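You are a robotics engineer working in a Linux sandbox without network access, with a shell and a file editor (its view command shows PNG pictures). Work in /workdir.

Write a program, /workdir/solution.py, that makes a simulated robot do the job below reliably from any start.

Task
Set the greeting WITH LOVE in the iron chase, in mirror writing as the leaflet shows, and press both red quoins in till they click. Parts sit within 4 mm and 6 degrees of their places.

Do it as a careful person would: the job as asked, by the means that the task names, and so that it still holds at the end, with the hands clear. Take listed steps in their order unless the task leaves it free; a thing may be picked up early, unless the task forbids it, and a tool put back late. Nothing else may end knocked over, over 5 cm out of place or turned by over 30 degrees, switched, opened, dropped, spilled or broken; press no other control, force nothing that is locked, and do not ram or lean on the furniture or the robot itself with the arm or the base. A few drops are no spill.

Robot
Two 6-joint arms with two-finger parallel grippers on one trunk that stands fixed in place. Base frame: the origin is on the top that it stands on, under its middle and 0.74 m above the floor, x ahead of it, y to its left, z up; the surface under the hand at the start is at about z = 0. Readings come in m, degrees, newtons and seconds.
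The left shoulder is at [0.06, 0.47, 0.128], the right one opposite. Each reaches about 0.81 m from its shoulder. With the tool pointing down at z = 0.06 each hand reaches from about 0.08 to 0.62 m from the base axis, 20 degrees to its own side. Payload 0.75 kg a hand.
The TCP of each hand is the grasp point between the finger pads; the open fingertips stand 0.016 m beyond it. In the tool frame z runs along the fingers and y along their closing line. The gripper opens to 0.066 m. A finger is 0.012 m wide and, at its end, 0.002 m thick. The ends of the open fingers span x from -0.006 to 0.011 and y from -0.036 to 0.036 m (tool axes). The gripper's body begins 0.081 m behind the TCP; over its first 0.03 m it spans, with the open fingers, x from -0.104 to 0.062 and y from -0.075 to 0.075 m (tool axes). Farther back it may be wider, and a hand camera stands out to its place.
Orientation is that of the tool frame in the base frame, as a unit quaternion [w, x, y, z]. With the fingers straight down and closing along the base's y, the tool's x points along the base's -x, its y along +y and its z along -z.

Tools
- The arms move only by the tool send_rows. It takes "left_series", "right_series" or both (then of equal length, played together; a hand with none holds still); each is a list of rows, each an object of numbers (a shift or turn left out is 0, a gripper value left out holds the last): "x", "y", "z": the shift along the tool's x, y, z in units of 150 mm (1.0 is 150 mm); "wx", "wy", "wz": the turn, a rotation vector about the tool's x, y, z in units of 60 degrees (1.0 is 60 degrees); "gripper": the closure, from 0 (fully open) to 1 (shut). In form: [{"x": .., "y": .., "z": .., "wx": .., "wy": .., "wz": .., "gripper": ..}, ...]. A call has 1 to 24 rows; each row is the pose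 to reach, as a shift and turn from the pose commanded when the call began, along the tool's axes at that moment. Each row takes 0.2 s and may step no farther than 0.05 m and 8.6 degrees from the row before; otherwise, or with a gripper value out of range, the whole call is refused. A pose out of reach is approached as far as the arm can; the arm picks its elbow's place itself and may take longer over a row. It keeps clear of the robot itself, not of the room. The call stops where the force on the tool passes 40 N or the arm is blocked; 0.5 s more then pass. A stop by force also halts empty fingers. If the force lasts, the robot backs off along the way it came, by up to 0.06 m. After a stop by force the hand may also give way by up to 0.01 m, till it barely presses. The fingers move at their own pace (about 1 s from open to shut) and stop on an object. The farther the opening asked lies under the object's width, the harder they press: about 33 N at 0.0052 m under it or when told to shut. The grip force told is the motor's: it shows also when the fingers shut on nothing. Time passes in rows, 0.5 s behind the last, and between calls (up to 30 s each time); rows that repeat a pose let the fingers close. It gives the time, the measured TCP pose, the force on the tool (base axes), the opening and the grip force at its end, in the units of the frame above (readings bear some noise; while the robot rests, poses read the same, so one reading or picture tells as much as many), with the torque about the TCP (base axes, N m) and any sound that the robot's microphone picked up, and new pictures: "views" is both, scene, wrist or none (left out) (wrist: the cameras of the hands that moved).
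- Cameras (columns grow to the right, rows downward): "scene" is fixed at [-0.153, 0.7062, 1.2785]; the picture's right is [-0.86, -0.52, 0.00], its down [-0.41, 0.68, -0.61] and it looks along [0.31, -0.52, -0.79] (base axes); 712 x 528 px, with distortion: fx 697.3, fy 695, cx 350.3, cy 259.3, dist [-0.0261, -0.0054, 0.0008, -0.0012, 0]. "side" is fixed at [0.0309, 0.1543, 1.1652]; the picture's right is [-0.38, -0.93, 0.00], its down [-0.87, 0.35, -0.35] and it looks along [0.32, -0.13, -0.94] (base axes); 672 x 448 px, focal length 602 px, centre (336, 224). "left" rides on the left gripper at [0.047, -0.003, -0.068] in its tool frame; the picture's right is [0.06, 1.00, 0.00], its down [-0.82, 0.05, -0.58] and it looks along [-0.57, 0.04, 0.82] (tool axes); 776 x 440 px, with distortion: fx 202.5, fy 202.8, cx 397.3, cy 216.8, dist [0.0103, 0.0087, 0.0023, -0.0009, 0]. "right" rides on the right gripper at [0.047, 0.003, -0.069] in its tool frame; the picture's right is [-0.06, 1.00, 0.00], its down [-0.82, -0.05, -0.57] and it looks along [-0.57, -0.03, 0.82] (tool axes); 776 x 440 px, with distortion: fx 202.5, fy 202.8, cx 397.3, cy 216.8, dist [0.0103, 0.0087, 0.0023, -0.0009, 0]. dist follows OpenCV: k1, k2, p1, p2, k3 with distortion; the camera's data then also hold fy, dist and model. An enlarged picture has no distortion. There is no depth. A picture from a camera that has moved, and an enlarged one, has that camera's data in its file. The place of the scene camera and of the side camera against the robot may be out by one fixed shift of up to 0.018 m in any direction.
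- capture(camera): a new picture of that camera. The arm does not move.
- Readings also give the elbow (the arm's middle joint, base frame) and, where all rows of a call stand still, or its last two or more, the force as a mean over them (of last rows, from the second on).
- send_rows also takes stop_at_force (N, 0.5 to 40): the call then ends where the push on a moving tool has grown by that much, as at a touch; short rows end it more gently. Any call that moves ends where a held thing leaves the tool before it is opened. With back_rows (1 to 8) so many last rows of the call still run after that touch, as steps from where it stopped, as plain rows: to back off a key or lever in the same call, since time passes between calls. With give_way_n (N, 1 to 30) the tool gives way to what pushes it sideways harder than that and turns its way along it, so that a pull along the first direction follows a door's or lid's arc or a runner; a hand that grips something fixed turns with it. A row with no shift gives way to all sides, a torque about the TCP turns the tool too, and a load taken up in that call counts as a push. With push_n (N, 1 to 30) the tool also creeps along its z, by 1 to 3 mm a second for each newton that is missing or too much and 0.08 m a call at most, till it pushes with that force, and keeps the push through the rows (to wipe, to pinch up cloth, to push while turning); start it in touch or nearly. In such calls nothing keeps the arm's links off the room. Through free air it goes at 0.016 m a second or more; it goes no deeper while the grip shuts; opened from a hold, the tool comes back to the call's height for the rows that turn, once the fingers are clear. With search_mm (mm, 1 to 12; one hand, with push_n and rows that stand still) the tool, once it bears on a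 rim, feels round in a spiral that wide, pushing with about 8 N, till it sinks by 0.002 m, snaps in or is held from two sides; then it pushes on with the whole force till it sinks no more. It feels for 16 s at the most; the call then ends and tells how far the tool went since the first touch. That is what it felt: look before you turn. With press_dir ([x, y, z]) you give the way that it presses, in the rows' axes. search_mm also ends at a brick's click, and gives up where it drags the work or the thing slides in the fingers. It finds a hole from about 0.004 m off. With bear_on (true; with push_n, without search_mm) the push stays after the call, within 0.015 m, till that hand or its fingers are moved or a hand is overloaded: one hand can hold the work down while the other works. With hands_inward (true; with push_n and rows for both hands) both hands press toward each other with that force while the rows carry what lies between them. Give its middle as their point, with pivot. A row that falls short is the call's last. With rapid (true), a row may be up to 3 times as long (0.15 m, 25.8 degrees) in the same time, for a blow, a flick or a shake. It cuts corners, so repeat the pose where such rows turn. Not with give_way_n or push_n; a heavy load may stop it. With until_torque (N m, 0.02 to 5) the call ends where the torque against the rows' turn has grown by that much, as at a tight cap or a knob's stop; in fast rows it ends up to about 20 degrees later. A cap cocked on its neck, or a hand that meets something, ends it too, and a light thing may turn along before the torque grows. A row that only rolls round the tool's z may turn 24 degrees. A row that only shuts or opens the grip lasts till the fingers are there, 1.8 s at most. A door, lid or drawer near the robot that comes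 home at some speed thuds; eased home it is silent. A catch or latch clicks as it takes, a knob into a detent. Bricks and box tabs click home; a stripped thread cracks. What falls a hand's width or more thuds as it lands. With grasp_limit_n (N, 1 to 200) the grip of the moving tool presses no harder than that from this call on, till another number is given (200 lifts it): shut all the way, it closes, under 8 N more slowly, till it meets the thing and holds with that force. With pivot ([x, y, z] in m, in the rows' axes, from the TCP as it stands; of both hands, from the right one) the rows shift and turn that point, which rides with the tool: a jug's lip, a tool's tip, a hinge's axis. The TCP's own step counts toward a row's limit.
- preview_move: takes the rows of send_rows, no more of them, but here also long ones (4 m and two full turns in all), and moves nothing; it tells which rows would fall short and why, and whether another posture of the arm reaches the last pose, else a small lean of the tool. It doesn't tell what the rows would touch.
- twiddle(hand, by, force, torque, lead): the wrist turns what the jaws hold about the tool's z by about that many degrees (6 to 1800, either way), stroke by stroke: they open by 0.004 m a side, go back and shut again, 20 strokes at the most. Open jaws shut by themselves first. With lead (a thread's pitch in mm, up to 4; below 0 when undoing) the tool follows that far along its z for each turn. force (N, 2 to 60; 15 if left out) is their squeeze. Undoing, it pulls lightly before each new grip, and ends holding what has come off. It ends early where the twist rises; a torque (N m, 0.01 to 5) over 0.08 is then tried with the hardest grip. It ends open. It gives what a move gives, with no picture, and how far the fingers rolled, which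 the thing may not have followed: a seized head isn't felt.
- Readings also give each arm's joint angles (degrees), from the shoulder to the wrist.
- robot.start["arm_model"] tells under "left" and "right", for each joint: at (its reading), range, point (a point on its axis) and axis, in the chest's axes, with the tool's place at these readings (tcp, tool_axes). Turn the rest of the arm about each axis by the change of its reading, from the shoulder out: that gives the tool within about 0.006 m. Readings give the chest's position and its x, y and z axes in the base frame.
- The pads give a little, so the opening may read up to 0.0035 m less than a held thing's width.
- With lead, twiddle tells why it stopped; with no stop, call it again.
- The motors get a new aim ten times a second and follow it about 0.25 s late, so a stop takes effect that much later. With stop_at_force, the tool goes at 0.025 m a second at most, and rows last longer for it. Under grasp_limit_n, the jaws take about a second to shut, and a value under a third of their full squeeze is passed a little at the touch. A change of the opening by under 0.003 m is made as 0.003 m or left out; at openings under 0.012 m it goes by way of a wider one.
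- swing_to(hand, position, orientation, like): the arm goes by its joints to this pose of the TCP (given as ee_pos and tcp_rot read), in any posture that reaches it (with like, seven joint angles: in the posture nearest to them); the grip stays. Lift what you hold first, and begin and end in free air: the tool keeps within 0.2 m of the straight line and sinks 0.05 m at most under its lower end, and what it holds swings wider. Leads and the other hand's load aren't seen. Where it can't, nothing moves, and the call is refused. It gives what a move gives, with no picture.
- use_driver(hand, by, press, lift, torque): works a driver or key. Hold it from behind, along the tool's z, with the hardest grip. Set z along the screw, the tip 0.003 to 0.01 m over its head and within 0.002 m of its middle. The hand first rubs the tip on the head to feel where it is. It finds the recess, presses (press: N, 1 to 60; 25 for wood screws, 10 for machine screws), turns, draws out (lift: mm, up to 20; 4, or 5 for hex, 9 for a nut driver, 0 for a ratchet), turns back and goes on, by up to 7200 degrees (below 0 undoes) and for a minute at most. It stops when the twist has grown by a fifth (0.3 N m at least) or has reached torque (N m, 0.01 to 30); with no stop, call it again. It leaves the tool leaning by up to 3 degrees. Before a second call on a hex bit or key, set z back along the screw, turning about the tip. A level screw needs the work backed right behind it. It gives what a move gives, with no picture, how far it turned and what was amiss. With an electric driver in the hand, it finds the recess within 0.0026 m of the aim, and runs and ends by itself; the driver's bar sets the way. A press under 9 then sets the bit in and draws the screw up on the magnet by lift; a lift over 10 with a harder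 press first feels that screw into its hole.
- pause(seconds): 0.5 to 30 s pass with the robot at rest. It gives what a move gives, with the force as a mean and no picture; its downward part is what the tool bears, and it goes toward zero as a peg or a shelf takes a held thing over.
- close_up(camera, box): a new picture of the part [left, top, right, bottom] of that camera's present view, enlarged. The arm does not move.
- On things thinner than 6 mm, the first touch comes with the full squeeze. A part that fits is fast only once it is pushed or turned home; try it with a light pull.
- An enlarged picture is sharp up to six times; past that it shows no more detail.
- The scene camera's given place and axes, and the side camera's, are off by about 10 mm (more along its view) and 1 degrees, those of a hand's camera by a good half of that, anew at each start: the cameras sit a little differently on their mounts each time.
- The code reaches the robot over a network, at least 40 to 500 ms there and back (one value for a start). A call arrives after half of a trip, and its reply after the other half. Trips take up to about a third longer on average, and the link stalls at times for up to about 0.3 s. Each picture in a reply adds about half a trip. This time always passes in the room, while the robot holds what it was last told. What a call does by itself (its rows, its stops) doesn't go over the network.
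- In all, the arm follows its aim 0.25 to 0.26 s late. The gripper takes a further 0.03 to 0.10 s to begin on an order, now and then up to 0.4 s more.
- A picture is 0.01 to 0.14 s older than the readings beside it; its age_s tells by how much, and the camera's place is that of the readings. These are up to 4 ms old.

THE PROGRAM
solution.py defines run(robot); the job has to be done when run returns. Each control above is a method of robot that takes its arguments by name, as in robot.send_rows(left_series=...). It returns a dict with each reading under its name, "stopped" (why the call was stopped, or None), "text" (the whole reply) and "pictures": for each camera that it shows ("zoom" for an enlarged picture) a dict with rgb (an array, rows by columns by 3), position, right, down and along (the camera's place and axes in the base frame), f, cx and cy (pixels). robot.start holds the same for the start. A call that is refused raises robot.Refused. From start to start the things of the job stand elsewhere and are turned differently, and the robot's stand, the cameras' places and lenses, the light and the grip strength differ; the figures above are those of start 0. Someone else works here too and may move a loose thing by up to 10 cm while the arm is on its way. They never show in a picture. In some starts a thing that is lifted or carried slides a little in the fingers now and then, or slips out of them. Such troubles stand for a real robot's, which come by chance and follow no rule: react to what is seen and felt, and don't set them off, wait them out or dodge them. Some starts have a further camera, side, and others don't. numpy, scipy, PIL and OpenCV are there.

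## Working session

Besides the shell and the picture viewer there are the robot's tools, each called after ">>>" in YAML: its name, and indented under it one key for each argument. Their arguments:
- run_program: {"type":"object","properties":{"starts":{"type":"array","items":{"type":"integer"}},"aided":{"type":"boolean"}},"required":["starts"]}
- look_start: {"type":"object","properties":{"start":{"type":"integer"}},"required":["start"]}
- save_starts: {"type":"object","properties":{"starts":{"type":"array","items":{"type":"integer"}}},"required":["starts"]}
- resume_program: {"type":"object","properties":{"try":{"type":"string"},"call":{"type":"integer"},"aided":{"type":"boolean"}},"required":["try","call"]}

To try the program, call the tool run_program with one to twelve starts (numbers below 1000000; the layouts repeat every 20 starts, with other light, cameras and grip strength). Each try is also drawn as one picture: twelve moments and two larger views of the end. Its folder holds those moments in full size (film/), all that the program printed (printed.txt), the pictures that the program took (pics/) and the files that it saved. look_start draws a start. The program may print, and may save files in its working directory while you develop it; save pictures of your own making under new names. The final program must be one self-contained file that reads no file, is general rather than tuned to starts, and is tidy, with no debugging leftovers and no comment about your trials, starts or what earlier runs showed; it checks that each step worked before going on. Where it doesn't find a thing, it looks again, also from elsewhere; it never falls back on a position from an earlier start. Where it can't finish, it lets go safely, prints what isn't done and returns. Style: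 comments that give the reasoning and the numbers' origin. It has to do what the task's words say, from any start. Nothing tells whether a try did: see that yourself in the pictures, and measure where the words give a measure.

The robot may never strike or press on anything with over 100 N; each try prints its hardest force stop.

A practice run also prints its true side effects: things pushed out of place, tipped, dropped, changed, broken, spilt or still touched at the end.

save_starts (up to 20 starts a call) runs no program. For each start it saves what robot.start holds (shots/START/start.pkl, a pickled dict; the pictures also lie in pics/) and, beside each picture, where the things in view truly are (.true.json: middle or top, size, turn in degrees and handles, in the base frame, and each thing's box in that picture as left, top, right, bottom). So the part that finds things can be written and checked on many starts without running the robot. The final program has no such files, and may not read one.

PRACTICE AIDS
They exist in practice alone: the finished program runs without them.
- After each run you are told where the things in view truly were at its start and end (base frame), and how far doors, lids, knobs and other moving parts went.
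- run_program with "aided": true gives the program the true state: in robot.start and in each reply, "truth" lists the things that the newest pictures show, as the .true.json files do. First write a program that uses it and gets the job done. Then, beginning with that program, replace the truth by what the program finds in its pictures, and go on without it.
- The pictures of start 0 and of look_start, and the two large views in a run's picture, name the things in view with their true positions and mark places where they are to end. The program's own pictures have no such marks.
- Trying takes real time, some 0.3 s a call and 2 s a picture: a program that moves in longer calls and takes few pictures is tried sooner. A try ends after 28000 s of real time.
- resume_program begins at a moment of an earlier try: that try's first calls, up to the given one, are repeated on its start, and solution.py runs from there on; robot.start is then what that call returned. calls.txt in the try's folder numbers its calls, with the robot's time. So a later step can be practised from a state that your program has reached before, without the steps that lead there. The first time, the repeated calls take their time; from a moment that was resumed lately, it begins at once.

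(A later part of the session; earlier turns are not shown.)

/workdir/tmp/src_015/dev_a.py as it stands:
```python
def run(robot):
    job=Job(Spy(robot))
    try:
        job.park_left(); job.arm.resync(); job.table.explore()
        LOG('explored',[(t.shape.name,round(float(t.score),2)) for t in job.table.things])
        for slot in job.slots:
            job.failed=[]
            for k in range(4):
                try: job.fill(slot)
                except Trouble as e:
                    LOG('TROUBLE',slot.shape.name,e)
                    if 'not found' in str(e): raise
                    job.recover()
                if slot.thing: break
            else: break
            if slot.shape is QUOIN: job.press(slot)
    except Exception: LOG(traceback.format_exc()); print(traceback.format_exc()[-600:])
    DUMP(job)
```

```bash
cd /workdir && cat src/p6_table.py
```

```text
# ---------------------------------------------------------------- the table

def box_skin(low, high, spacing):
    ticks = [np.linspace(a, b, int((b - a) / spacing) + 2) for a, b in zip(low, high)]
    points = np.array(list(itertools.product(*ticks)))
    return points[((points == low) | (points == high)).any(1)]


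def finger_skin():
    """Points on the +y finger when shut, dense near the tip where room is tight."""
    points = []
    for z in (16, 13, 10, 7, 4, 0, -5, -11, -20, -35, -52, -70):
        row = [np.interp(-z, -FINGER[:, 0], column) for column in FINGER.T]
        points += [(x, y, z) for y, *span in (row[1:4], row[4:]) for x in np.linspace(*span, 4)]
    return np.array(points)


FINGER_SKIN = finger_skin()
# Rail, camera, housing and wrist, in tool axes; the task gives their overall spans.
BODY_SKIN = np.concatenate([box_skin(low, high, 28) for low, high in (
    ((-24, -75, -100), (24, 75, -72)), ((24, -24, -110), (64, 24, -66)),
    ((-116, -24, -140), (-24, 24, -90)), ((-42, -42, -230), (42, 42, -100)))])


def hand_skin(opening):
    finger = FINGER_SKIN + opening / 2 * Y
    return np.r_[finger, finger * (1, -1, 1), BODY_SKIN]


def room(points, boxes):
    """The least gap between the points and the boxes (frame, low, high); below 0 if inside."""
    least = np.inf
    for frame, low, high in boxes:
        local = (points - frame[:3, 3]) @ frame[:3, :3]
        least = min(least, np.maximum(low - local, local - high).max(1).min())
    return least


def outside(point, frame, low, high):
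    """The same for one point, seen from above."""
    local = apply(inv(frame), point)
    return np.maximum(low - local, local - high)[:2].max()


def slab(height):
    return pose(), np.array([-900, -1200, -100]), np.array([1200, 900, height])


def marks_show(view, chase):
    """How red the picture is where the chase, in this pose, has its marks."""
    marks = apply(inv(view.camera()) @ chase, [[(MARK, side * ROW, FLOOR) for side in (-1, 1)]])
    return redness(view, np.log(view.sample(view.rgb, view.pixels(marks)) + 4.0)).sum()


def shows_mat(view, thing):
    """Whether the view has bare mat where most of the thing should be."""
    points = (thing.corners() + thing.middle()) / 2
    pixels = view.pixels(apply(inv(view.camera()), points[None]))
    green = np.abs(view.warmth(np.log(view.sample(view.rgb, pixels) + 4.0))) < 0.17
    return (green & (view.sample(view.clear(), pixels) > 0)).mean() > 0.7


def greenery(views):
    """Cells of 4 mm, and their places, that show the mat in any of the views."""
    green = False
    for view in views:
        logs, valid, places = overhead(view, MAT_TOP, 4, WORKSPACE)
        green = green | valid & (np.abs(view.warmth(logs)) < 0.17)
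    return np.uint8(green), places


class Thing:
    def __init__(self, shape, frame, score):
        self.shape, self.frame, self.score = shape, frame, score
        self.slot = None        # where it is set, once it is

    def corners(self):
        return apply(self.frame, self.shape.corners)

    def middle(self):
        return apply(self.frame, self.shape.middle)

    def overlaps(self, other):
        """Whether either one's middle lies in the other, give or take the error of a far view."""
        margin = 12 if self.shape is other.shape else 5
        return any(room(a.middle()[None], [(b.frame, b.shape.low, b.shape.high)]) < margin
                   for a, b in ((self, other), (other, self)))


# The part of the table that the right arm can reach, and (radius, bearing) from its
# shoulder of the spots from which the hand camera sees all of that.
WORKSPACE = np.array([[20, -680], [660, 200]])
TILES = [(210, 35), (360, 60), (510, 55), (640, 52), (500, 8), (360, 12), (230, -10)]
# Distance, spin, lean and sideways lean of the views that tell the arm's errors apart.
TOUR = [(260, 0, 0, 0), (200, 50, 22, 0), (190, 100, 0, 24), (200, 150, -18, 0), (170, 90, 0, 0),
        (200, 20, 0, -24), (190, -40, -20, 10), (170, -90, 0, 0), (200, -100, 24, -14), (210, -150, 0, 18)]


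class Table:
    """What lies where, how the hand gets across without touching it, and the looking."""

    def __init__(self, arm):
        self.arm, self.signs = arm, SignFinder()
        self.things, self.chase, self.mat, self.ready = [], None, None, False
        self.green, self.last_seen = None, {}       # the map of bare mat; where lost parts were
        self.held = self.hold = None        # the thing in the fingers, and its pose in tool axes
        foot = arm.foot
        # The arm's eight-sided foot and its column, and the camera mast at the origin.
        self.fixtures = [(pose(foot, turn(k * 45 * DEG * Z)), np.array([-98, -41, 0]), np.array([98, 41, 20]))
                         for k in range(4)]
        self.fixtures += [(pose(foot), np.array([-55, -55, 0]), np.array([55, 55, 175])),
                          (pose(), np.array([-55, -55, 0]), np.array([55, 55, 900])), slab(0)]

    def obstacles(self, but=None):
        boxes = self.fixtures + [(thing.frame, thing.shape.low, thing.shape.high)
                                 for thing in self.things if thing is not but and thing is not self.held]
        if self.chase is not None:
            boxes.append((self.chase, CHASE.low, CHASE.high * (1, 1, 0) + FLOOR * Z))
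            for side in (-1, 1):
                for inner in ((END, -SIDE, 0), (-END, SIDE, 0)):
                    ends = np.array([inner, CHASE.high]) * (side, side, 1)
                    boxes.append((self.chase, ends.min(0), ends.max(0)))
        return boxes

    def covers(self, but=None):
        """What may hide edges of the chase."""
        if self.held:
            self.held.frame = self.arm.tool() @ self.hold
        return [thing.corners() for thing in self.things if thing is not but]

    # Getting about

    def travel(self, goal, opening=None):
        """Go to a pose in free air by the first route that keeps 15 mm off everything."""
        arm = self.arm
        skin = hand_skin(66)
        if self.held:
            skin = np.r_[skin, apply(self.hold, self.held.shape.corners)]
        # Things may have been moved unseen, so count the whole table as 40 mm high.
        boxes = self.obstacles() + [slab(40)]
        ends = [arm.tool(), goal]
        end_rooms = [room(apply(end, skin), boxes) for end in ends]

        def spare(q):
            tool = arm.tool(q)
            needed = [gap - 3 + 0.2 * norm((tool - end)[:3, 3]) for gap, end in zip(end_rooms, ends)]
            return room(apply(tool, skin), boxes) - min(15, *needed)

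        best = (-12, None)
        for route in self.routes(*ends):
            postures = [q for q in map(arm.solve, route) if q is not None] + [arm.posture(goal)]
            path = arm.path(postures)
            least = min(map(spare, path))
            if least > best[0] and arm.allows(path, opening):
                best = least, postures
                if least >= 0:
                    break
        if best[1] is None:
            raise Trouble('no free way')
        arm.drive(best[1], opening=opening)

    def routes(self, start, goal):
        """Waypoints to try: none, over the top, and through the open middle of the table."""
        def raised(tool, height):
            return pose(max(0, height - tool[2, 3]) * Z) @ tool

        yield []
        for height in (105, 160, 240):
            first, last = raised(start, height), raised(goal, height)
            yield [first, last]
            yield [first, self.inward(first), self.inward(last), last]
            yield [self.inward(first), self.inward(last)]

    def inward(self, tool):
        """The pose moved into the ring round the shoulder where the arm is least hampered."""
        out = (tool[:3, 3] - self.arm.foot) * (1, 1, 0)
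        return pose(unit(out) * np.clip(norm(out), 270, 380) - out) @ tool

    def berth(self, points):
        """Roughly how far points stay outside the zone that the robot keeps clear round its foot."""
        return norm(points - self.arm.foot, axis=1).min() - 130     # from previews, good to 15 mm

    def permits(self, *tools, opening=None):
        """Ask the robot whether it goes to these poses, with 3 mm to spare towards its foot."""
        tools = [pose(3 * unit(self.arm.foot - tool[:3, 3])) @ tool for tool in tools]
        postures = list(map(self.arm.solve, tools))
        way = [q for q in map(self.arm.solve, map(self.inward, (self.arm.tool(), tools[0]))) if q is not None]
        return all(q is not None for q in postures) and self.arm.allows(self.arm.path(way + postures), opening)

    def lifted(self, tool, height):
        """The pose raised by the height; near the ends of the reach, at a slant towards its middle."""
        easier = unit((self.inward(tool) - tool)[:3, 3])
        goals = [pose(height * (Z + slant * easier)) @ tool for slant in (0, 0.3, 0.6, 1)]
        return next((goal for goal in goals if self.arm.solve(goal) is not None and self.permits(goal)), goals[-1])

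    def look(self, point, distance, points=None, turned=False, facing=Z):
        """A picture of the point, from about the way it is facing, where the hand has room."""
        boxes = self.obstacles()
        out, left, up = facing @ turn(np.arctan2(*(point - self.arm.foot)[1::-1]) * Z)
        spins = (0, 60, -60, 120, -120, 165)
        for lean, spin in itertools.product((0, -20, 20), spins[::-1] if turned else spins):
            tool = viewpoint(self.arm, point, distance, spin * DEG, lean * DEG - np.arctan2(out, up), -np.arcsin(left))
            if tool is not None and room(apply(tool, hand_skin(66)), boxes) > 25 and self.permits(tool):
                self.travel(tool, 66)
                return photograph(self.arm, points)
        raise Trouble('no place to look from')

    def look_over(self, tiles, distance=340):
        return [self.look(self.arm.foot + turn(bearing * DEG * Z) @ (radius, 0, 25), distance)
                for radius, bearing in tiles]

    def look_at_chase(self, turned=False):
        return self.look(self.chase[:3, 3] + 20 * Z, 240, apply(self.chase, CHASE.corners), turned)

    # Finding things

    def explore(self):
        """The first survey, which also calibrates the arm against the chase."""
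        arm = self.arm
        self.chase, arm.errors = None, np.zeros_like(arm.errors)
        views = self.look_over(TILES)
        tints = np.concatenate([np.log(view.rgb[::4, ::4] + 4.0).reshape(-1, 3) @ WARM for view in views])
        arm.mat_tint = np.median(tints[tints < -0.25])      # nothing else is this green
        self.find_mat(views)
        frame, view, information = self.find_chase(views)
        sightings = [(view.q, inv(view.camera()) @ frame, information)]
        self.chase, misfit = calibrate(arm, sightings, frame)
        for distance, *angles in TOUR:
            tool = viewpoint(arm, self.chase[:3, 3] + 10 * Z, distance, *np.array(angles) * DEG)
            if tool is None or room(apply(tool, hand_skin(66)), self.obstacles()) < 25 or not self.permits(tool):
                continue
            self.travel(tool)
            view = photograph(arm, apply(self.chase, CHASE.corners), 16)
            frame, share, information = fit([view], CHASE, self.chase, (15, 15, 10, 0.06, 0.06, 0.1),
                                            (16, 10, 6, 3, 1.4, 0.8, 0.5))
            if share > 0.4:
                sightings.append((view.q, inv(view.camera()) @ frame, information))
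                self.chase, misfit = calibrate(arm, sightings, self.chase)
            LOG('tour', share, misfit)
        if len(sightings) < 7 or misfit > 3:
            raise Trouble('the views of the chase do not agree')
        self.find_mat(views)
        self.take_stock(views)
        self.ready = True
        LOG('explored', [(t.shape.name, round(float(t.score), 2)) for t in self.things])

    def survey(self):
        """Look over everything anew, since things are not where they were thought to be."""
        views = self.look_over(TILES)
        self.things = [thing for thing in self.things if thing.slot]
        self.shift_chase(self.find_chase(views)[0])
        if not self.track_chase(self.look_at_chase()):
            raise Trouble('the chase is not found')
        return views

    def find_mat(self, views):
        """The mat's rectangle, and the leaflet that leans back from just beyond its far edge."""
        green, places = greenery(views)
        _, labels, stats, _ = cv2.connectedComponentsWithStats(cv2.morphologyEx(green, cv2.MORPH_OPEN, np.ones((3, 3))))
        cells = places[labels == 1 + stats[1:, cv2.CC_STAT_AREA].argmax()]
        yaw = ((cv2.minAreaRect(np.float32(cells[:, :2]))[2] + 45) % 90 - 45) * DEG
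        frame = pose(rotation=turn(yaw * Z))
        low, high = np.percentile(apply(inv(frame), cells), (0.3, 99.7), axis=0)
        low[2] = 0
        leaflet = frame @ pose((high[0] + 8, (low[1] + high[1]) / 2, 0), turn(17 * DEG * Y))
        self.mat = frame, low, high
        self.fixtures[7:] = [self.mat, (leaflet, np.array([0, -220, -20]), np.array([150, 220, 320]))]

    def off_mat(self, point):
        """How far a point lies beyond the mat's edge; below 0 on the mat."""
        return outside(point, *self.mat)

    def in_chase(self, point):
        return outside(point, self.chase, CHASE.low, CHASE.high) < 0

    def find_quoin(self, view, spot):
        if self.in_chase(spot):
            return find_quoin(view, spot, MAT_TOP + FLOOR + 2, may_lie=False)
        return find_quoin(view, spot, MAT_TOP if self.off_mat(spot) < 0 else 0)

    def find_chase(self, views):
        """(pose, view, information) of the chase; its red marks tell which way round it lies."""
        guesses = [(score, guess, view) for view in views
                   for score, guess in slab_guesses(view, CHASE, IRON_WARMTH, 22, WORKSPACE)]
        # Once it holds much type, it is found more surely by that.
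        inside = [thing for thing in self.things if thing.slot]
        places = {thing.shape: thing.slot.place for thing in inside if not thing.shape.symmetric}
        guesses += [(score, frame @ inv(places[block]), view) for view in views if places
                    for score, frame, block in self.signs.find(view, WORKSPACE) if block in places]
        fits = []
        for _, guess, view in sorted(guesses, key=lambda entry: -entry[0])[:4]:
            for reaches in ((10, 6, 3), (3, 1.4, 0.8)):
                guess = max((guess, guess @ HALF_TURN), key=lambda frame: marks_show(view, frame))
                covers = [apply(guess @ thing.slot.place, thing.shape.corners) for thing in inside]
                guess, share, information = fit([view], CHASE, guess, (20, 20, 15, 0.08, 0.08, 0.15), reaches, covers)
            if marks_show(view, guess) > 0.5:
                fits.append((share, guess, view, information))
        share, *found = max(fits, key=lambda entry: entry[0], default=[0])
        if share < 0.3:
            raise Trouble('the chase is not found')
        return found

    def take_stock(self, views):
        """Note all that the views show, then search them harder for the blocks still missing."""
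        self.green = greenery(views)
        for view in views:
            self.note(view, WORKSPACE)
        for view in views:
            missing = [block for block in BLOCKS.values() if all(thing.shape is not block for thing in self.things)]
            self.enter_all(self.seek(view, WORKSPACE, missing), False)

    def seek(self, view, window, shapes):
        """The blocks among these shapes that the view shows, even if tilted or fallen over."""
        blocks = [shape for shape in shapes if isinstance(shape, Block)]
        spots = [spot for spot in ink_spots(view, window) if not self.foreign(spot)] if blocks else []
        fits = [(block, *self.signs.askew(view, spot, block)) for spot in spots for block in blocks]
        # So many attitudes are tried that chance likenesses score a little higher.
        return [Thing(block, frame, score) for block, score, frame in fits if score > FOUND + 0.05]

    def note(self, view, window, wanted=(), close=False):
        """Enter and return the things that a view shows. A close view overrules earlier ones."""
        seen = [Thing(block, frame, score) for score, frame, block in self.signs.find(view, window)]
        seen += self.seek(view, window, wanted)
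        for score, guess in [] if close else slab_guesses(view, BAR, BAR_WARMTH, 26, window)[:1]:
            if all(score > bar.score and not bar.slot for bar in self.things if bar.shape is BAR):
                seen.append(Thing(BAR, guess, score))
        found = self.enter_all(seen, close)
        fits = [self.find_quoin(view, spot) for spot in red_spots(view, window)
                if not self.foreign(spot) and not self.explains_red(spot, view)]
        found += self.enter_all([Thing(QUOIN, frame, score) for score, frame in fits if score > QUOIN.least], close)
        self.things = [thing for thing in self.things if thing in found or thing.slot or not shows_mat(view, thing)]
        return found

    def foreign(self, spot):
        """Whether a spot belongs to the leaflet, or to the other kit to the left of the mat."""
        frame, _, high = self.mat
        return room(spot[None], self.fixtures[-1:]) < 5 or apply(inv(frame), spot)[1] > high[1] + 45

    def explains_red(self, spot, view):
        """Whether a red patch is a sign, a mark or a set quoin."""
        eye = view.camera()[:3, 3]
        known = [thing.middle() + 8 * Z for thing in self.things
                 if thing.slot or thing.shape.name in ('heart', 'hexagon')]
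        quoins = [thing.middle() for thing in self.things if thing.shape is QUOIN]
        known += [mark for mark in apply(self.chase, [(MARK, side * ROW, FLOOR) for side in (-1, 1)])
                  if all(norm((mark - quoin)[:2]) > 15 for quoin in quoins)]
        beside = [norm(np.cross(point - eye, unit(spot - eye))) for point in known]
        return min(beside, default=np.inf) < 15

    def enter_all(self, seen, close):
        """Enter what one view shows; where its findings overlap, only the best of them."""
        best = [new for new in seen if not any(other.score > new.score and other.overlaps(new) for other in seen)]
        return [self.enter(new, close) for new in sorted(best, key=lambda new: new.score)]

    def enter(self, new, close):
        """Two things can't share a place: what is set stays, else the better seen one."""
        rivals = [old for old in self.things if old.overlaps(new)]
        if any(old.slot or old.shape is not new.shape and old.score > new.score for old in rivals):
            return None
        thing = next((old for old in rivals if old.shape is new.shape), new)
        if close or new.score > thing.score:
            thing.frame, thing.score = new.frame, new.score
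        # There is one bar and one of each block, and chance likenesses score under 0.85.
        sole = new.shape is BAR or close and new.score > 0.85 and new.shape is not QUOIN
        self.things = [old for old in self.things
                       if old not in rivals and (old.slot or not sole or old.shape is not new.shape)] + [thing]
        return thing

    def forget(self, thing):
        self.things = [other for other in self.things if other is not thing]

    def loose(self, shape):
        """The best seen thing of this shape that is not set yet, or None."""
        return max((thing for thing in self.things if thing.shape is shape and not thing.slot),
                   key=lambda thing: thing.score, default=None)

    def search_plan(self, last):
        """(spot, facing) to look at: from all sides where a part was last, then everywhere."""
        frame, low, high = self.mat
        spots = [apply(frame, (x, y, 25)) for x in np.linspace(low[0] - 50, high[0] - 20, 4)
                 for y in np.linspace(low[1] + 10, high[1], 5)]
        if last is None:
            return [(spot, Z) for spot in spots]
        last = last * (1, 1, 0) + 25 * Z
        sides = [turn(k * 90 * DEG * Z) @ unit(Z - X) for k in range(4)]
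        return ([(last, facing) for facing in [Z] + sides]
                + [(spot, Z) for spot in sorted(spots, key=lambda spot: norm(spot - last))])

    def locate(self, shape):
        """Find a loose part: where it was last seen, or else on a search that starts there."""
        plan, refuted = None, []
        while True:
            thing = self.loose(shape)
            if thing:
                place = thing.middle()
                if sum(norm(place - other) < 25 for other in refuted) < 3 and self.inspect(thing):
                    return thing
                self.forget(thing)
                refuted.append(place)
                self.last_seen[shape] = refuted[0]
                continue
            if plan is None:
                plan = self.search_plan(self.last_seen.get(shape))
            if not plan:
                raise Trouble('it is not found')
            spot, facing = plan.pop(0)
            try:
                self.note(self.look(spot, 260, facing=facing), WORKSPACE, [shape])
            except Trouble:
                self.arm.keep_in_step()

    def inspect(self, thing):
        """Measure a thing and its neighbours from close by. False if it is not there."""
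        for turned in (False, True):
            point = thing.middle()
            near = np.r_[thing.corners(), point + corners((-55, -55, 0), (55, 55, 0))]
            steep = isinstance(thing.shape, Block) and tilt_of(thing.frame) > 30 * DEG
            view = self.look(point, 250 if thing.shape is BAR else 185, near, turned,
                             unit(Z + thing.frame[:3, 2]) if steep else Z)
            found = self.note(view, around(point, 110), [thing.shape], close=True)
            LOG('inspect', thing.shape.name, point, thing in found, thing.score, round(tilt_of(thing.frame) / DEG))
            if thing not in self.things:
                return False
            if self.measure_bar(thing, view) if thing.shape is BAR else thing in found:
                return True
        return False

    def measure_bar(self, bar, view):
        """Needs both ends in view. A narrow bar's slope is hard to see, so it counts as level."""
        for score, guess in slab_guesses(view, BAR, BAR_WARMTH, 26, around(bar.middle(), 150)):
            share, frame = refit(view, BAR, guess, (20, 8, 12, 0.003, 0.003, 0.1), wide=(10, 6))
            LOG('bar fit', score, share)
            if score > 0.7 and share > 0.5:
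                bar.frame, bar.score = frame, score
                return True
        return False

    def track_chase(self, view):
        """Correct the chase's pose, and that of all that is set in it, from a close view."""
        frame, share, _ = fit([view], CHASE, self.chase, (4, 4, 3, 0.01, 0.01, 0.03),
                              (6, 3, 1.4, 0.8, 0.5), self.covers())
        if share < 0.45:
            return False
        self.shift_chase(frame)
        return True

    def shift_chase(self, frame):
        for thing in self.things:
            if thing.slot:
                thing.frame = frame @ inv(self.chase) @ thing.frame
        self.chase = frame

    def free_spots(self, near):
        """Places within easy reach that showed 35 mm of bare mat all round, the nearest first."""
        green, places = self.green
        green = cv2.medianBlur(green, 3)
        for corners_now in [thing.corners() for thing in self.things if thing is not self.held] \
                + [apply(self.chase, CHASE.corners)]:
            cv2.fillConvexPoly(green, cv2.convexHull(np.int32((corners_now[:, :2] - WORKSPACE[0]) / 4)), 0)
        radius = norm(places[..., :2] - self.arm.foot[:2], axis=2)
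        bare = cv2.distanceTransform(green, cv2.DIST_L2, 5) * 4
        bare[(radius < 230) | (radius > 520)] = 0
        # A short carry counts as well as room: 10 mm of way are worth 1 mm of room, up to 50.
        way = norm(places - near, axis=2) + norm(places - self.chase[:3, 3], axis=2)
        merit = np.float32((bare > 34) * (np.minimum(bare, 50) + 200 - way / 10))
        return [places[cell] for cell in peaks(merit, 0, 10)[:4]]
```

```bash
cd /workdir && sed -n 1,250p src/p7_job.py
```

```text
# ---------------------------------------------------------------- the job

class Slot:
    """Where a part belongs, and the way in.

    The gaps are about 1 mm, no more than the arm's accuracy. So a part goes in tilted, its
    low corner first, and is then pushed lightly against the wall that this corner belongs at.
    """

    def __init__(self, shape, x, side):
        self.shape, self.side = shape, side
        self.thing, self.locked = None, False       # what is set here; whether it has clicked
        self.place = pose((x, 0 if shape is BAR else side * ROW, FLOOR))
        self.corner = shape.high * (1, -side, 0)
        self.wall = apply(self.place, self.corner) + ((1.1, -0.55, 0) if shape is BAR else (0, -side * 0.57, 0))
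        # Steps: the corner's x, y and z from the wall, roll and pitch in degrees, push in N.
        # Allowed misses, in mm and degrees, are what a seated part can show to the camera.
        if shape is BAR:
            steps = [(-3.5, 3.5, 26, 14, 0, 0, 0, 0), (-3.5, 3.5, 5.7, 14, 3, 0, 0, 0),
                     (0, 3.5, 5.7, 14, 3, 1.5, 0, 0), (0, 3.5, 3.6, 14, -0.5, 1, 0, -2),
                     (0, 0, 3.2, 14, -0.3, 1, -2.5, -1), (0, 0, 0, 0, 0, 0, -1, -2.5)]
            allowed = 1.8, 1.1, 4, 6, 2, 0.8
        elif shape is QUOIN:
            # No room to stay off the last block: meet it above the rim and slide down along it.
            steps = [(-4, 3.5, 28, 10, 0, 0, 0, 0), (-4, 3.5, 14, 10, 0, 0, 0, 0),
                     (0, 3.5, 14, 10, 0, 2.5, 0, 0), (0, 3.5, 6.5, 10, 0, 2, 0, 0),
                     (0, 0, 6.5, 10, 0, 2, -2, 0), (0, 0, 0, 0, 0, 1, -1.2, -2.5)]
            allowed = 4, 2, 4, 4, 4, 4.5
        else:
            steps = [(-4, 3.5, 28, 10, 0, 0, 0, 0), (-4, 3.5, 6.5, 10, 0, 0, 0, 0),
                     (-4, 0, 6.5, 10, 0, 0, -2, 0), (-4, 0, 0, 0, 0, 0, -1.2, -2.5)]
            allowed = 2.8, 2, 3.5, 7, 7, 4.5
        self.steps = np.array(steps) * (1, side, 1, side * DEG, DEG, 1, side, 1)
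        self.allowed = np.array(allowed) * (1, 1, 1, DEG, DEG, DEG)

    def way(self, step):
        """The part's pose in the chase at one step of the way in."""
        return pose(self.wall + step[:3], turn(step[4] * Y) @ turn(step[3] * X)) @ pose(-self.corner)

    def miss(self, frame):
        """How far the top of a part with this pose in the chase is from its place: shift and turn."""
        if self.shape.symmetric and frame[0, 0] < 0:
            frame = frame @ HALF_TURN
        top = pose(self.shape.size * Z)
        return twist_of(inv(self.place @ top) @ frame @ top)

    def holds(self, frame):
        return (np.abs(self.miss(frame)) < self.allowed).all()


def make_slots():
    """The leaflet's order: the bar, the two rows from the end without marks, the quoins."""
    slots = [Slot(BAR, 0, 1)]
    for side, names in ((1, ('W', 'I', 'T', 'H', 'hexagon')), (-1, ('heart', 'L', 'O', 'V', 'E'))):
        edge = END
        for name in names:
            slots.append(Slot(BLOCKS[name], edge - BLOCKS[name].size[0] / 2, side))
            edge -= BLOCKS[name].size[0]
    # A quoin has 3 mm of play between the last block and the rim.
    return slots + [Slot(QUOIN, edge - QUOIN.high[0], side) for side in (1, -1)]


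class Grip:
    """A way to hold a part: the tool's pose in the part's axes, and the width held."""

    def __init__(self, shape, quarter, pitch, shift):
        # The tips stay 3 mm above the rim and the bar when the part is seated.
        height = 4.5 if shape is BAR else 14.5 if shape is QUOIN else 14.0
        height += 4 * min(abs(np.sin(pitch)), 0.5) if abs(pitch) < 35 * DEG else -2
        axes = turn(quarter * np.pi / 2 * Z)
        self.tool = pose(axes @ (shift, 0, height), axes @ turn(pitch * Y) @ DOWN) @ pose(-FINGERTIP)
        self.width = shape.size[1 - quarter % 2]
        # To go into the chase, the fingers must not stick out towards the block before.
        finger = apply(self.tool, FINGER_SKIN)
        self.sets = (quarter % 2 == 0 and abs(pitch) < 35 * DEG
                     and finger[finger[:, 2] < 21, 0].max() < shape.high[0] + 1)
        self.key = quarter, round(pitch / DEG), round(shift)
        self.cost = abs(pitch) / (15 * DEG) + abs(shift) / 5


def grips(shape):
    for quarter in (0, 2) if shape is BAR else range(4):
        reach = 25 if shape is BAR else shape.size[quarter % 2] / 2 - 7
        for pitch, shift in itertools.product(np.arange(-135, 136, 15) * DEG, (0, -reach, reach)):
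            yield Grip(shape, quarter, pitch, shift)


def resting(shape, spot, axes):
    """The pose of a thing with these axes that stands on the mat at the spot."""
    low = ((shape.corners - shape.middle) @ axes.T)[:, 2].min()
    return pose((*spot[:2], MAT_TOP - low), axes) @ pose(-shape.middle)


def laid_flat(frame):
    """The axes of a thing that lies on the same face as now."""
    up = np.sign(frame[2, :3]) * (np.abs(frame[2, :3]) == np.abs(frame[2, :3]).max())
    return turn(np.pi * X) if up[2] < 0 else turn(np.cross(up, Z) * np.pi / 2)


def quoin_like(frame, other):
    """Of the two poses that a quoin may be given, the one nearer to the other pose."""
    return min((frame, frame @ HALF_TURN), key=lambda choice: norm(twist_of(inv(other) @ choice)[3:]))


BACK = 45       # the hand looks, comes in and leaves from this far back along its fingers


class Job:
    def __init__(self, robot):
        self.robot, self.arm = robot, Arm(robot)
        self.table, self.slots = Table(self.arm), make_slots()
        self.failed = []        # grips that went wrong with the present part
        self.taken_from = None

    # Planning

    def fits(self, tool, opening, boxes):
        """The hand's least gap on its way in to this pose; None if the arm can't do it."""
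        if any(self.arm.solve(tool @ pose(-back * Z)) is None for back in (0, BACK)):
            return None
        skin = hand_skin(opening)
        way_in = np.concatenate([skin - back * Z for back in (0, 12, BACK)])
        return room(apply(tool, way_in), [box for box in boxes if room(tool[None, :3, 3], [box]) < 250])

    def options(self, thing, frame, wanted=lambda grip: True):
        """Yield (cost, grip, opening) for the ways to take a thing that has this pose, best first."""
        boxes, found = self.table.obstacles(but=thing), []
        for grip in filter(wanted, grips(thing.shape)):
            tool = frame @ grip.tool
            if tool[2, 2] > -0.45:      # flatter than this, the gripper's body meets the table
                continue
            for play in (7, 4.5, 2.5):
                opening = grip.width + 2 * play
                gap = self.fits(tool, opening, boxes)
                if gap is None:
                    break
                berth = self.table.berth(apply(tool, hand_skin(opening)))
                if gap > -1 and berth > -35:
                    # Under 4 mm, room beside the part and beside its neighbours both count.
                    cost = grip.cost + 2.5 * max(0, 4 - gap) + 1.5 * max(0, 5 - play) + 0.1 * max(0, -berth)
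                    found.append((cost + 8 * self.failed.count(grip.key), grip, opening))
                if gap > 4:
                    break
        for cost, grip, opening in sorted(found, key=lambda option: option[0])[:80]:
            tool = frame @ grip.tool
            if self.table.permits(tool @ pose(-BACK * Z), tool, opening=opening):
                yield cost, grip, opening

    def setting_hold(self, slot, hold):
        """The part's pose in the hand (if symmetric, the better of two) that lets it go in."""
        choices = []
        for choice in (hold, hold @ HALF_TURN)[:1 + slot.shape.symmetric]:
            tools = [self.table.chase @ slot.way(step) @ inv(choice) for step in slot.steps[[0, -1]]]
            postures = [self.arm.solve(tool) for tool in tools + [tools[1] @ pose(-BACK * Z)]]
            if all(q is not None and abs(q[5]) < 165 * DEG for q in postures) and \
                    room(apply(tools[1], BODY_SKIN), self.table.fixtures) > 12:
                choices.append((abs(postures[0][5]), choice))
        return min(choices, key=lambda entry: entry[0], default=(0, None))[1]

    def direct(self, thing, frame, slot):
        """The best option that also brings the part into its slot; its cost is infinite if none does."""
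        def wanted(grip):
            return grip.sets and self.setting_hold(slot, inv(grip.tool)) is not None

        return next(self.options(thing, frame, wanted), (np.inf, None, None))

    def detour(self, thing, slot):
        """(option, pose) to put a part down where it can be taken better; upright if it can be."""
        self.table.green = greenery(self.table.look_over([(360, 60), (360, 12)]))
        spots = self.table.free_spots(thing.middle())
        boxes = self.table.obstacles(but=thing)
        options = list(itertools.islice(self.options(thing, thing.frame), 20))
        for upright in (True, False):
            plans = []
            for (rank, spot), yaw in itertools.product(enumerate(spots), np.arange(0, 360, 30) * DEG):
                frame = resting(thing.shape, spot, turn(yaw * Z) @ (np.eye(3) if upright else laid_flat(thing.frame)))
                option = next((option for option in options if (frame @ option[1].tool)[2, 2] < -0.45
                               and (self.fits(frame @ option[1].tool, option[2], boxes) or 0) > 3), None)
                if option:
                    swing = abs(self.arm.solve(frame @ option[1].tool)[5] - self.arm.solve(thing.frame @ option[1].tool)[5])
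                    plans.append((option[0] + rank / 2 + swing / 3, option, frame))
            for _, option, frame in sorted(plans, key=lambda plan: plan[0]):
                if not upright or self.direct(thing, frame, slot)[0] < 3:
                    return option, frame
        raise Trouble('no way to take hold of it')

    # Handling

    def aim(self, thing, grip, opening):
        """Bring the hand just above its grip, and correct that by what it sees from there."""
        table = self.table
        for _ in range(3):
            table.travel(thing.frame @ grip.tool @ pose(-BACK * Z), opening)
            view = photograph(self.arm, thing.corners(), 14)
            if thing.shape is QUOIN:
                score, frame = table.find_quoin(view, thing.middle())
                frame = quoin_like(frame, thing.frame) if score else thing.frame
            else:
                # From here only one end of the bar shows, which tells little of its length or slope.
                doubt = (0.5, 4, 3, 0.02, 0.002, 0.05) if thing.shape is BAR else (5, 5, 5, 0.15, 0.15, 0.15)
                score, frame = refit(view, thing.shape, thing.frame, doubt, wide=(5,))
            change = twist_of(inv(thing.frame) @ frame)
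            LOG('take', thing.shape.name, grip.key, opening, score, change / U6)
            if score < thing.shape.least or norm(change[:3]) > 12 or norm(change[3:]) > 20 * DEG:
                break
            thing.frame = frame
            if norm(change[:3]) < 4 and norm(change[3:]) < 5 * DEG:
                return frame @ grip.tool
        raise Trouble('it is no longer as it was seen')

    def take(self, thing, grip, opening):
        """Grip a part and lift it just clear of the other things."""
        arm, table = self.arm, self.table
        self.failed.append(grip.key)
        goal = self.aim(thing, grip, opening)
        frame = self.taken_from = thing.frame
        TRUTH(self, thing)
        arm.move(goal @ pose(-16 * Z), pace=10)
        arm.trim(goal @ pose(-16 * Z), within=0.6, tries=3)
        arm.move(goal, pace=6)
        LOG('down', apply(inv(goal) @ arm.tool(), FINGERTIP) - FINGERTIP, arm.reply['right_force'])
        if norm(apply(arm.tool(), FINGERTIP) - apply(goal, FINGERTIP)) > 3.5:
            raise Trouble('the fingers did not get round it')
        hold = inv(arm.tool()) @ frame
        arm.set_opening(0)
        LOG('gripped', arm.opening, grip.width, twist_of(grip.tool @ hold) / U6)
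        if not -4.5 < arm.opening - grip.width < 2:
            arm.set_opening(opening)
            raise Trouble('the grip has the wrong width')
        # Closing centres the part between the pads and squares it to them.
        slip = twist_of(hold @ grip.tool) * (1, 0, 1, 0, 1, 0)
        table.held, table.hold = thing, twist(slip) @ inv(grip.tool)
        arm.move(table.lifted(arm.tool(), max(12, 58 - thing.corners()[:, 2].min())), pace=12)
        self.failed.pop()

    def let_go(self):
        """Stop pushing, open by 5 mm a side, and draw back along the fingers."""
        arm, table = self.arm, self.table
        arm.drive([arm.q], free=False)
        table.held.frame, table.held = arm.tool() @ table.hold, None
        arm.set_opening(arm.opening + 11)
        self.back_off()

    def back_off(self):
        """Draw empty fingers back along themselves if the arm can; else go up."""
        goal = self.arm.tool() @ pose(-BACK * Z)
        if self.table.held or self.arm.solve(goal) is None or not self.table.permits(goal):
            goal = self.table.lifted(self.arm.tool(), BACK)
        self.arm.move(goal, pace=10, free=False)
```

```bash
cd /workdir && sed -n 250,480p src/p7_job.py; cat src/dev_log.py src/dev_a.py
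```

```text
    def put_down(self, frame):
        tool = frame @ inv(self.table.hold)
        self.table.travel(self.table.lifted(tool, 48))
        self.arm.drive([self.arm.posture(tool, (0, 0, -1))], pace=6, free=False)
        self.let_go()

    def stage(self, thing, slot):
        """Move a part to a free place on the mat from which it can be set."""
        (_, grip, opening), frame = self.detour(thing, slot)
        self.take(thing, grip, opening)
        self.put_down(frame)

    def measure_held(self):
        """Where the part sits in the fingers now, for it may have slid or swung between the pads."""
        table = self.table
        shape, expected = table.held.shape, self.arm.tool() @ table.hold
        view = photograph(self.arm, apply(expected, shape.corners), 16)
        doubt = {BAR: (1, 0.8, 3, 0.03, 0.01, 0.02),
                 QUOIN: (2, 0.8, 4, 0.02, 0.02, 0.02)}.get(shape, (3, 0.8, 4, 0.04, 0.1, 0.04))
        score, frame = max((refit(view, shape, expected @ pose(slide), doubt)
                            for slide in (0 * Z, -4 * Z, -8 * Z, 5 * X, -5 * X)), key=lambda entry: entry[0])
        LOG('held', score, twist_of(inv(expected) @ frame) / U6)
        if score < shape.least:
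            raise Trouble('it is not seen in the fingers')
        table.hold = inv(self.arm.tool()) @ frame

    def insert(self, slot):
        """Carry the held part over its slot, measure both, and feel it home. False if it sticks."""
        arm, table = self.arm, self.table
        hold = self.setting_hold(slot, table.hold)
        if hold is None:
            raise Trouble('it can not be set from this grip')
        table.hold = hold

        def tool_at(step):
            return table.chase @ slot.way(step) @ inv(table.hold)

        def push(steps):
            arm.drive([arm.posture(tool_at(step), table.chase[:3, :3] @ step[5:]) for step in steps],
                      pace=2.5, free=False)
            return slot.miss(inv(table.chase) @ arm.tool() @ table.hold)

        table.travel(pose(8 * Z) @ tool_at(slot.steps[0]))
        before = table.chase
        if not table.track_chase(photograph(arm, apply(table.chase, CHASE.corners))):
            raise Trouble('the chase is no longer where it was')
        LOG('chase', twist_of(inv(before) @ table.chase) / U6)
        self.measure_held()
        TRUTH(self, table.held)
        arm.move(tool_at(slot.steps[0]), pace=8)
        arm.trim(tool_at(slot.steps[0]), apply(table.hold, slot.corner), within=0.6, tries=3)
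        miss = push(slot.steps[1:])
        LOG('in', miss / U6, arm.reply['right_force'])
        if miss[2] > 3.5:       # on the rim or the bar it would stand 9 mm high or more
            arm.move(pose(30 * Z) @ arm.tool(), pace=6, free=False)
            return False
        if isinstance(slot.shape, Block):
            miss = push(np.array([(0, 0.3 * slot.side, 0.5, 0, 0, 3, 0, 0)]))    # close up the row
            LOG('slid', miss / U6, arm.reply['right_force'])
        self.let_go()
        return True

    def seated(self, thing, slot, view):
        """Whether the view shows a part in its slot. The chase must have been tracked in it."""
        table = self.table
        if thing.shape is BAR:
            score, frame = refit(view, BAR, thing.frame, (3, 3, 3, 0.003, 0.003, 0.03), table.covers(thing))
        else:
            tilt = 0.01 if thing.shape is QUOIN else 0.1
            score, frame = refit(view, thing.shape, thing.frame, (3, 3, 3, tilt, tilt, 0.05), table.covers(thing))
        if score > thing.shape.least:
            thing.frame = frame
        LOG('seated', thing.shape.name, score, slot.miss(inv(table.chase) @ frame) / U6)
        return score > thing.shape.least and slot.holds(inv(table.chase) @ frame)

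    def check(self, thing, slot):
        """Look whether a part that was just let go lies in its slot."""
        table = self.table
        if thing.shape is BAR:
            view = table.look_at_chase()
            seen = table.track_chase(view) and table.measure_bar(thing, view)
            LOG('bar', slot.miss(inv(table.chase) @ thing.frame) / U6)
            return seen and slot.holds(inv(table.chase) @ thing.frame)
        view = photograph(self.arm, apply(table.chase, CHASE.corners))
        table.track_chase(view)
        return self.seated(thing, slot, view)

    def press(self, slot):
        """Push a quoin down with shut fingers, harder and harder until it clicks."""
        arm, table, quoin = self.arm, self.table, slot.thing
        top, boxes = apply(quoin.frame, QUOIN.size * Z), table.obstacles(quoin)
        tools = [pose(top, table.chase[:3, :3] @ turn(quarter * np.pi / 2 * Z) @ turn(pitch * DEG * Y) @ DOWN)
                 @ pose(-FINGERTIP) for pitch in (0, 15, -15, 30, -30) for quarter in range(4)]
        tool = next((tool for tool in tools if (self.fits(tool, 0, boxes) or 0) > 2 and table.permits(tool)), None)
        if tool is None:
            raise Trouble('no room to press it')
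        table.travel(pose(BACK * Z) @ tool, 0)
        arm.move(pose(8 * Z) @ tool, pace=10)
        arm.trim(pose(8 * Z) @ tool, within=0.6, tries=3)
        clicks = arm.clicks
        try:
            # About three quarters of the force asked for arrive; the robot itself stops at 40 N.
            for force in range(2, 57, 6):
                arm.drive([arm.posture(tool, (0, 0, -force))], pace=4, free=False)
                LOG('press', force, apply(inv(table.chase) @ arm.tool(), FINGERTIP), arm.reply['right_force'])
                if arm.clicks > clicks:
                    break
        finally:
            slot.locked = arm.clicks > clicks
        arm.drive([arm.q], free=False)
        arm.move(pose(BACK * Z) @ tool, pace=10, free=False)

    # The whole

    def fill(self, slot):
        """One go at a slot: set its part, or at least bring it nearer to being set."""
        table = self.table
        entry = [(table.chase @ slot.place, slot.shape.low - (8, 0, 0), slot.shape.high + 15 * Z)]
        for other in table.things:
            if not other.slot and other.shape is not slot.shape and table.in_chase(other.middle()) \
                    and room(apply(other.frame, box_skin(other.shape.low, other.shape.high, 6)), entry) < -2:
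                if table.inspect(other):
                    return self.stage(other, next((s for s in self.slots if s.shape is other.shape), self.slots[1]))
                return table.forget(other)
        thing = table.locate(slot.shape)
        if slot.shape is QUOIN:
            # Its tilt can't be seen well, so one that may be tilted is first stood on the mat.
            if table.off_mat(thing.middle()) > -14 or table.in_chase(thing.middle()):
                return self.stage(thing, slot)
        if slot.shape is QUOIN or not slot.holds(inv(table.chase) @ thing.frame):
            cost, grip, opening = self.direct(thing, thing.frame, slot)
            if cost > 6 and cost >= next(self.options(thing, thing.frame), [0])[0] + 6:
                return self.stage(thing, slot)
            self.take(thing, grip, opening)
            self.failed.append(grip.key)
            if not any(self.insert(slot) for _ in range(3)):
                raise Trouble('it does not go in')
            if not self.check(thing, slot):
                raise Trouble('it does not lie in its place')
        thing.slot, slot.thing = slot, thing
        TRUTH(self, thing)

    def verify(self):
        """Look over all that is set, from two sides if need be, and strike off what is amiss."""
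        amiss = [slot for slot in self.slots if slot.thing]
        for turned in (False, True):
            if amiss:
                view = self.table.look_at_chase(turned)
                if not self.table.track_chase(view):
                    raise Trouble('the chase is no longer where it was')
                amiss = [slot for slot in amiss if not self.seated(slot.thing, slot, view)]
        for slot in self.slots:
            # What follows in the same row has to come out too, as a part goes in from that side.
            if slot.thing and not slot.locked and any(
                    bad is slot or bad.side == slot.side and bad.shape is not BAR
                    and bad.place[0, 3] > slot.place[0, 3] and slot.shape is not BAR for bad in amiss):
                slot.thing.slot, slot.thing = None, None
        return not amiss

    def free_hand(self):
        """Get the hand clear, in step with its command, and empty."""
        arm, table = self.arm, self.table
        if table.held:
            arm.set_opening(0)
            if arm.opening < 10:        # it has slipped out, so it will lie about below
                frame = arm.tool() @ table.hold
                table.held.frame, table.held = pose((MAT_TOP - frame[2, 3]) * Z) @ frame, None
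        lowest = apply(arm.tool() @ table.hold, table.held.shape.corners) if table.held else [apply(arm.tool(), FINGERTIP)]
        if np.min(lowest, 0)[2] < 45:
            self.back_off()
        arm.keep_in_step()
        if table.held:
            frames = [resting(table.held.shape, spot, turn(yaw * Z)) for spot in table.free_spots(arm.tool()[:3, 3])
                      for yaw in np.arange(0, 360, 30) * DEG]
            boxes = table.obstacles()
            self.put_down(next((frame for frame in frames
                                if (self.fits(frame @ inv(table.hold), arm.opening + 11, boxes) or 0) > 3),
                               self.taken_from))

    def recover(self, thorough):
        """After a mishap, free the hand and make sure of the chase, or of the whole table."""
        table = self.table
        self.free_hand()
        if table.ready and (thorough or not table.track_chase(table.look_at_chase())):
            views = table.survey()
            self.verify()
            table.take_stock(views)

    def step(self):
        """Do the next thing that is needed. True when all is done and has been seen to be."""
        if not self.table.ready:
            return self.table.explore()
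        slot = next((slot for slot in self.slots if not slot.thing or slot.shape is QUOIN and not slot.locked), None)
        if slot is None:
            return self.verify()
        if slot.thing:
            self.press(slot)
        elif slot.shape is not QUOIN or self.slots[-2].thing or self.verify():      # the type is checked first
            self.fill(slot)

    def work(self):
        """Step on while there is progress; each stage may take a dozen goes."""
        self.park_left()
        best = goes = mishaps = 0
        shaken = True       # the command is unknown at the start, as after a mishap
        while goes < 12:
            try:
                if shaken:
                    self.recover(thorough=mishaps % 3 == 2)
                    shaken = False
                if self.step():
                    return
            except (Trouble, self.robot.Refused) as trouble:
                LOG('TROUBLE', trouble)
                shaken, mishaps = True, mishaps + 1
            goes += 1
            progress = self.table.ready + sum(bool(slot.thing) + slot.locked for slot in self.slots)
            if progress > best:
                best, goes, mishaps, self.failed = progress, 0, 0, []
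        raise Trouble('no headway')

    def park_left(self):
        """Take the idle left hand to its own side if it starts over the work."""
        start = self.robot.start
        place = np.array(start['left_ee_pos'])
        if place[1] < 0.3:
            w, x, y, z = start['left_tcp_rot']
            shift = Rotation.from_quat([x, y, z, w]).inv().apply((0.33, 0.47, 0.28) - place) / 0.15
            self.robot.send_rows(left_series=[dict(zip('xyz', (shift * k / 16).tolist())) for k in range(1, 17)])
import pickle, traceback, time
U6=np.r_[1,1,1,[DEG]*3]
_F=open('log.txt','w')
np.set_printoptions(suppress=True,precision=2,linewidth=170)
_S={'robot':None,'n':0,'truth':None,'views':[]}
def LOG(*a):
    a=[round(float(x),2) if isinstance(x,(float,np.floating)) else x for x in a]
    if a[0]=='TROUBLE': _S['tr']=_S.get('tr',0)+1
    print('[%d]'%_S['n'],*a,file=_F); _F.flush()
def _name(shape): return {'bar':'wooden spacing bar','quoin':'red spring quoin','heart':'heart block','hexagon':'hexagon block'}.get(shape.name,'letter %s block'%shape.name.lower())
def TRUTH(job,thing):
    T=_S['truth']
    if not T: return
    ch=[t for t in T if t['name']=='iron chase']; c=[t for t in T if t['name']==_name(thing.shape)]
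    if not ch or not c: return
    C=pose(np.array(ch[0]['centre'])*1000-8*Z,turn(ch[0]['yaw']*DEG*Z)); mine=apply(inv(job.table.chase),thing.middle())
    t=min(c,key=lambda t:norm(apply(inv(C),np.array(t['centre'])*1000)-mine))
    LOG('   truth in chase',apply(inv(C),np.array(t['centre'])*1000),'yaw',t['yaw']-ch[0]['yaw'],'tilt',t['tilt'],'mine',mine,round((yaw_of(thing.frame)-yaw_of(job.table.chase))/DEG),round(tilt_of(thing.frame)/DEG),'chase',ch[0]['centre'],ch[0]['yaw'])
class Spy:
    def __init__(s,r): s._r=r; s.start=r.start; s.Refused=r.Refused
    def __getattr__(s,k):
        f=getattr(s._r,k)
        def g(**kw):
            r=f(**kw); _S['n']+=1
            if r.get('truth'): _S['truth']=r['truth']
            t=r.get('text','')
            if k=='preview_move':
                if 'short' in t: LOG('   preview',t[t.find('('):][:90])
            elif r.get('stopped') or any(w in t.lower() for w in ('heard','short','reach')):
                LOG('   TEXT',k,r.get('stopped'),r.get('right_ee_pos'),r.get('right_force'),r.get('right_gripper_width'),[l[:200] for l in t.split('\n') if not l.startswith(('left_','right_','chest','time_s','right joints'))])
            return r
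        return g
_photo=photograph
def photograph(arm,points=None,margin=8):
    v=_photo(arm,points,margin); _S['views'].append((_S['n'],v.q,v.opening,v.f,v.centre)); return v
def DUMP(job):
    st={k:v for k,v in job.robot.start.items()}
    pickle.dump(dict(views=_S['views'],errors=job.arm.errors,tint=job.arm.mat_tint,start=st,chase=job.table.chase,mat=job.table.mat),open('data.pkl','wb'))
def run(robot):
    job=Job(Spy(robot))
    try:
        job.work(); print('DONE', _S['n'], 'troubles', _S.get('tr',0))
    except Exception: LOG(traceback.format_exc()); print(traceback.format_exc()[-300:])
    DUMP(job)
```

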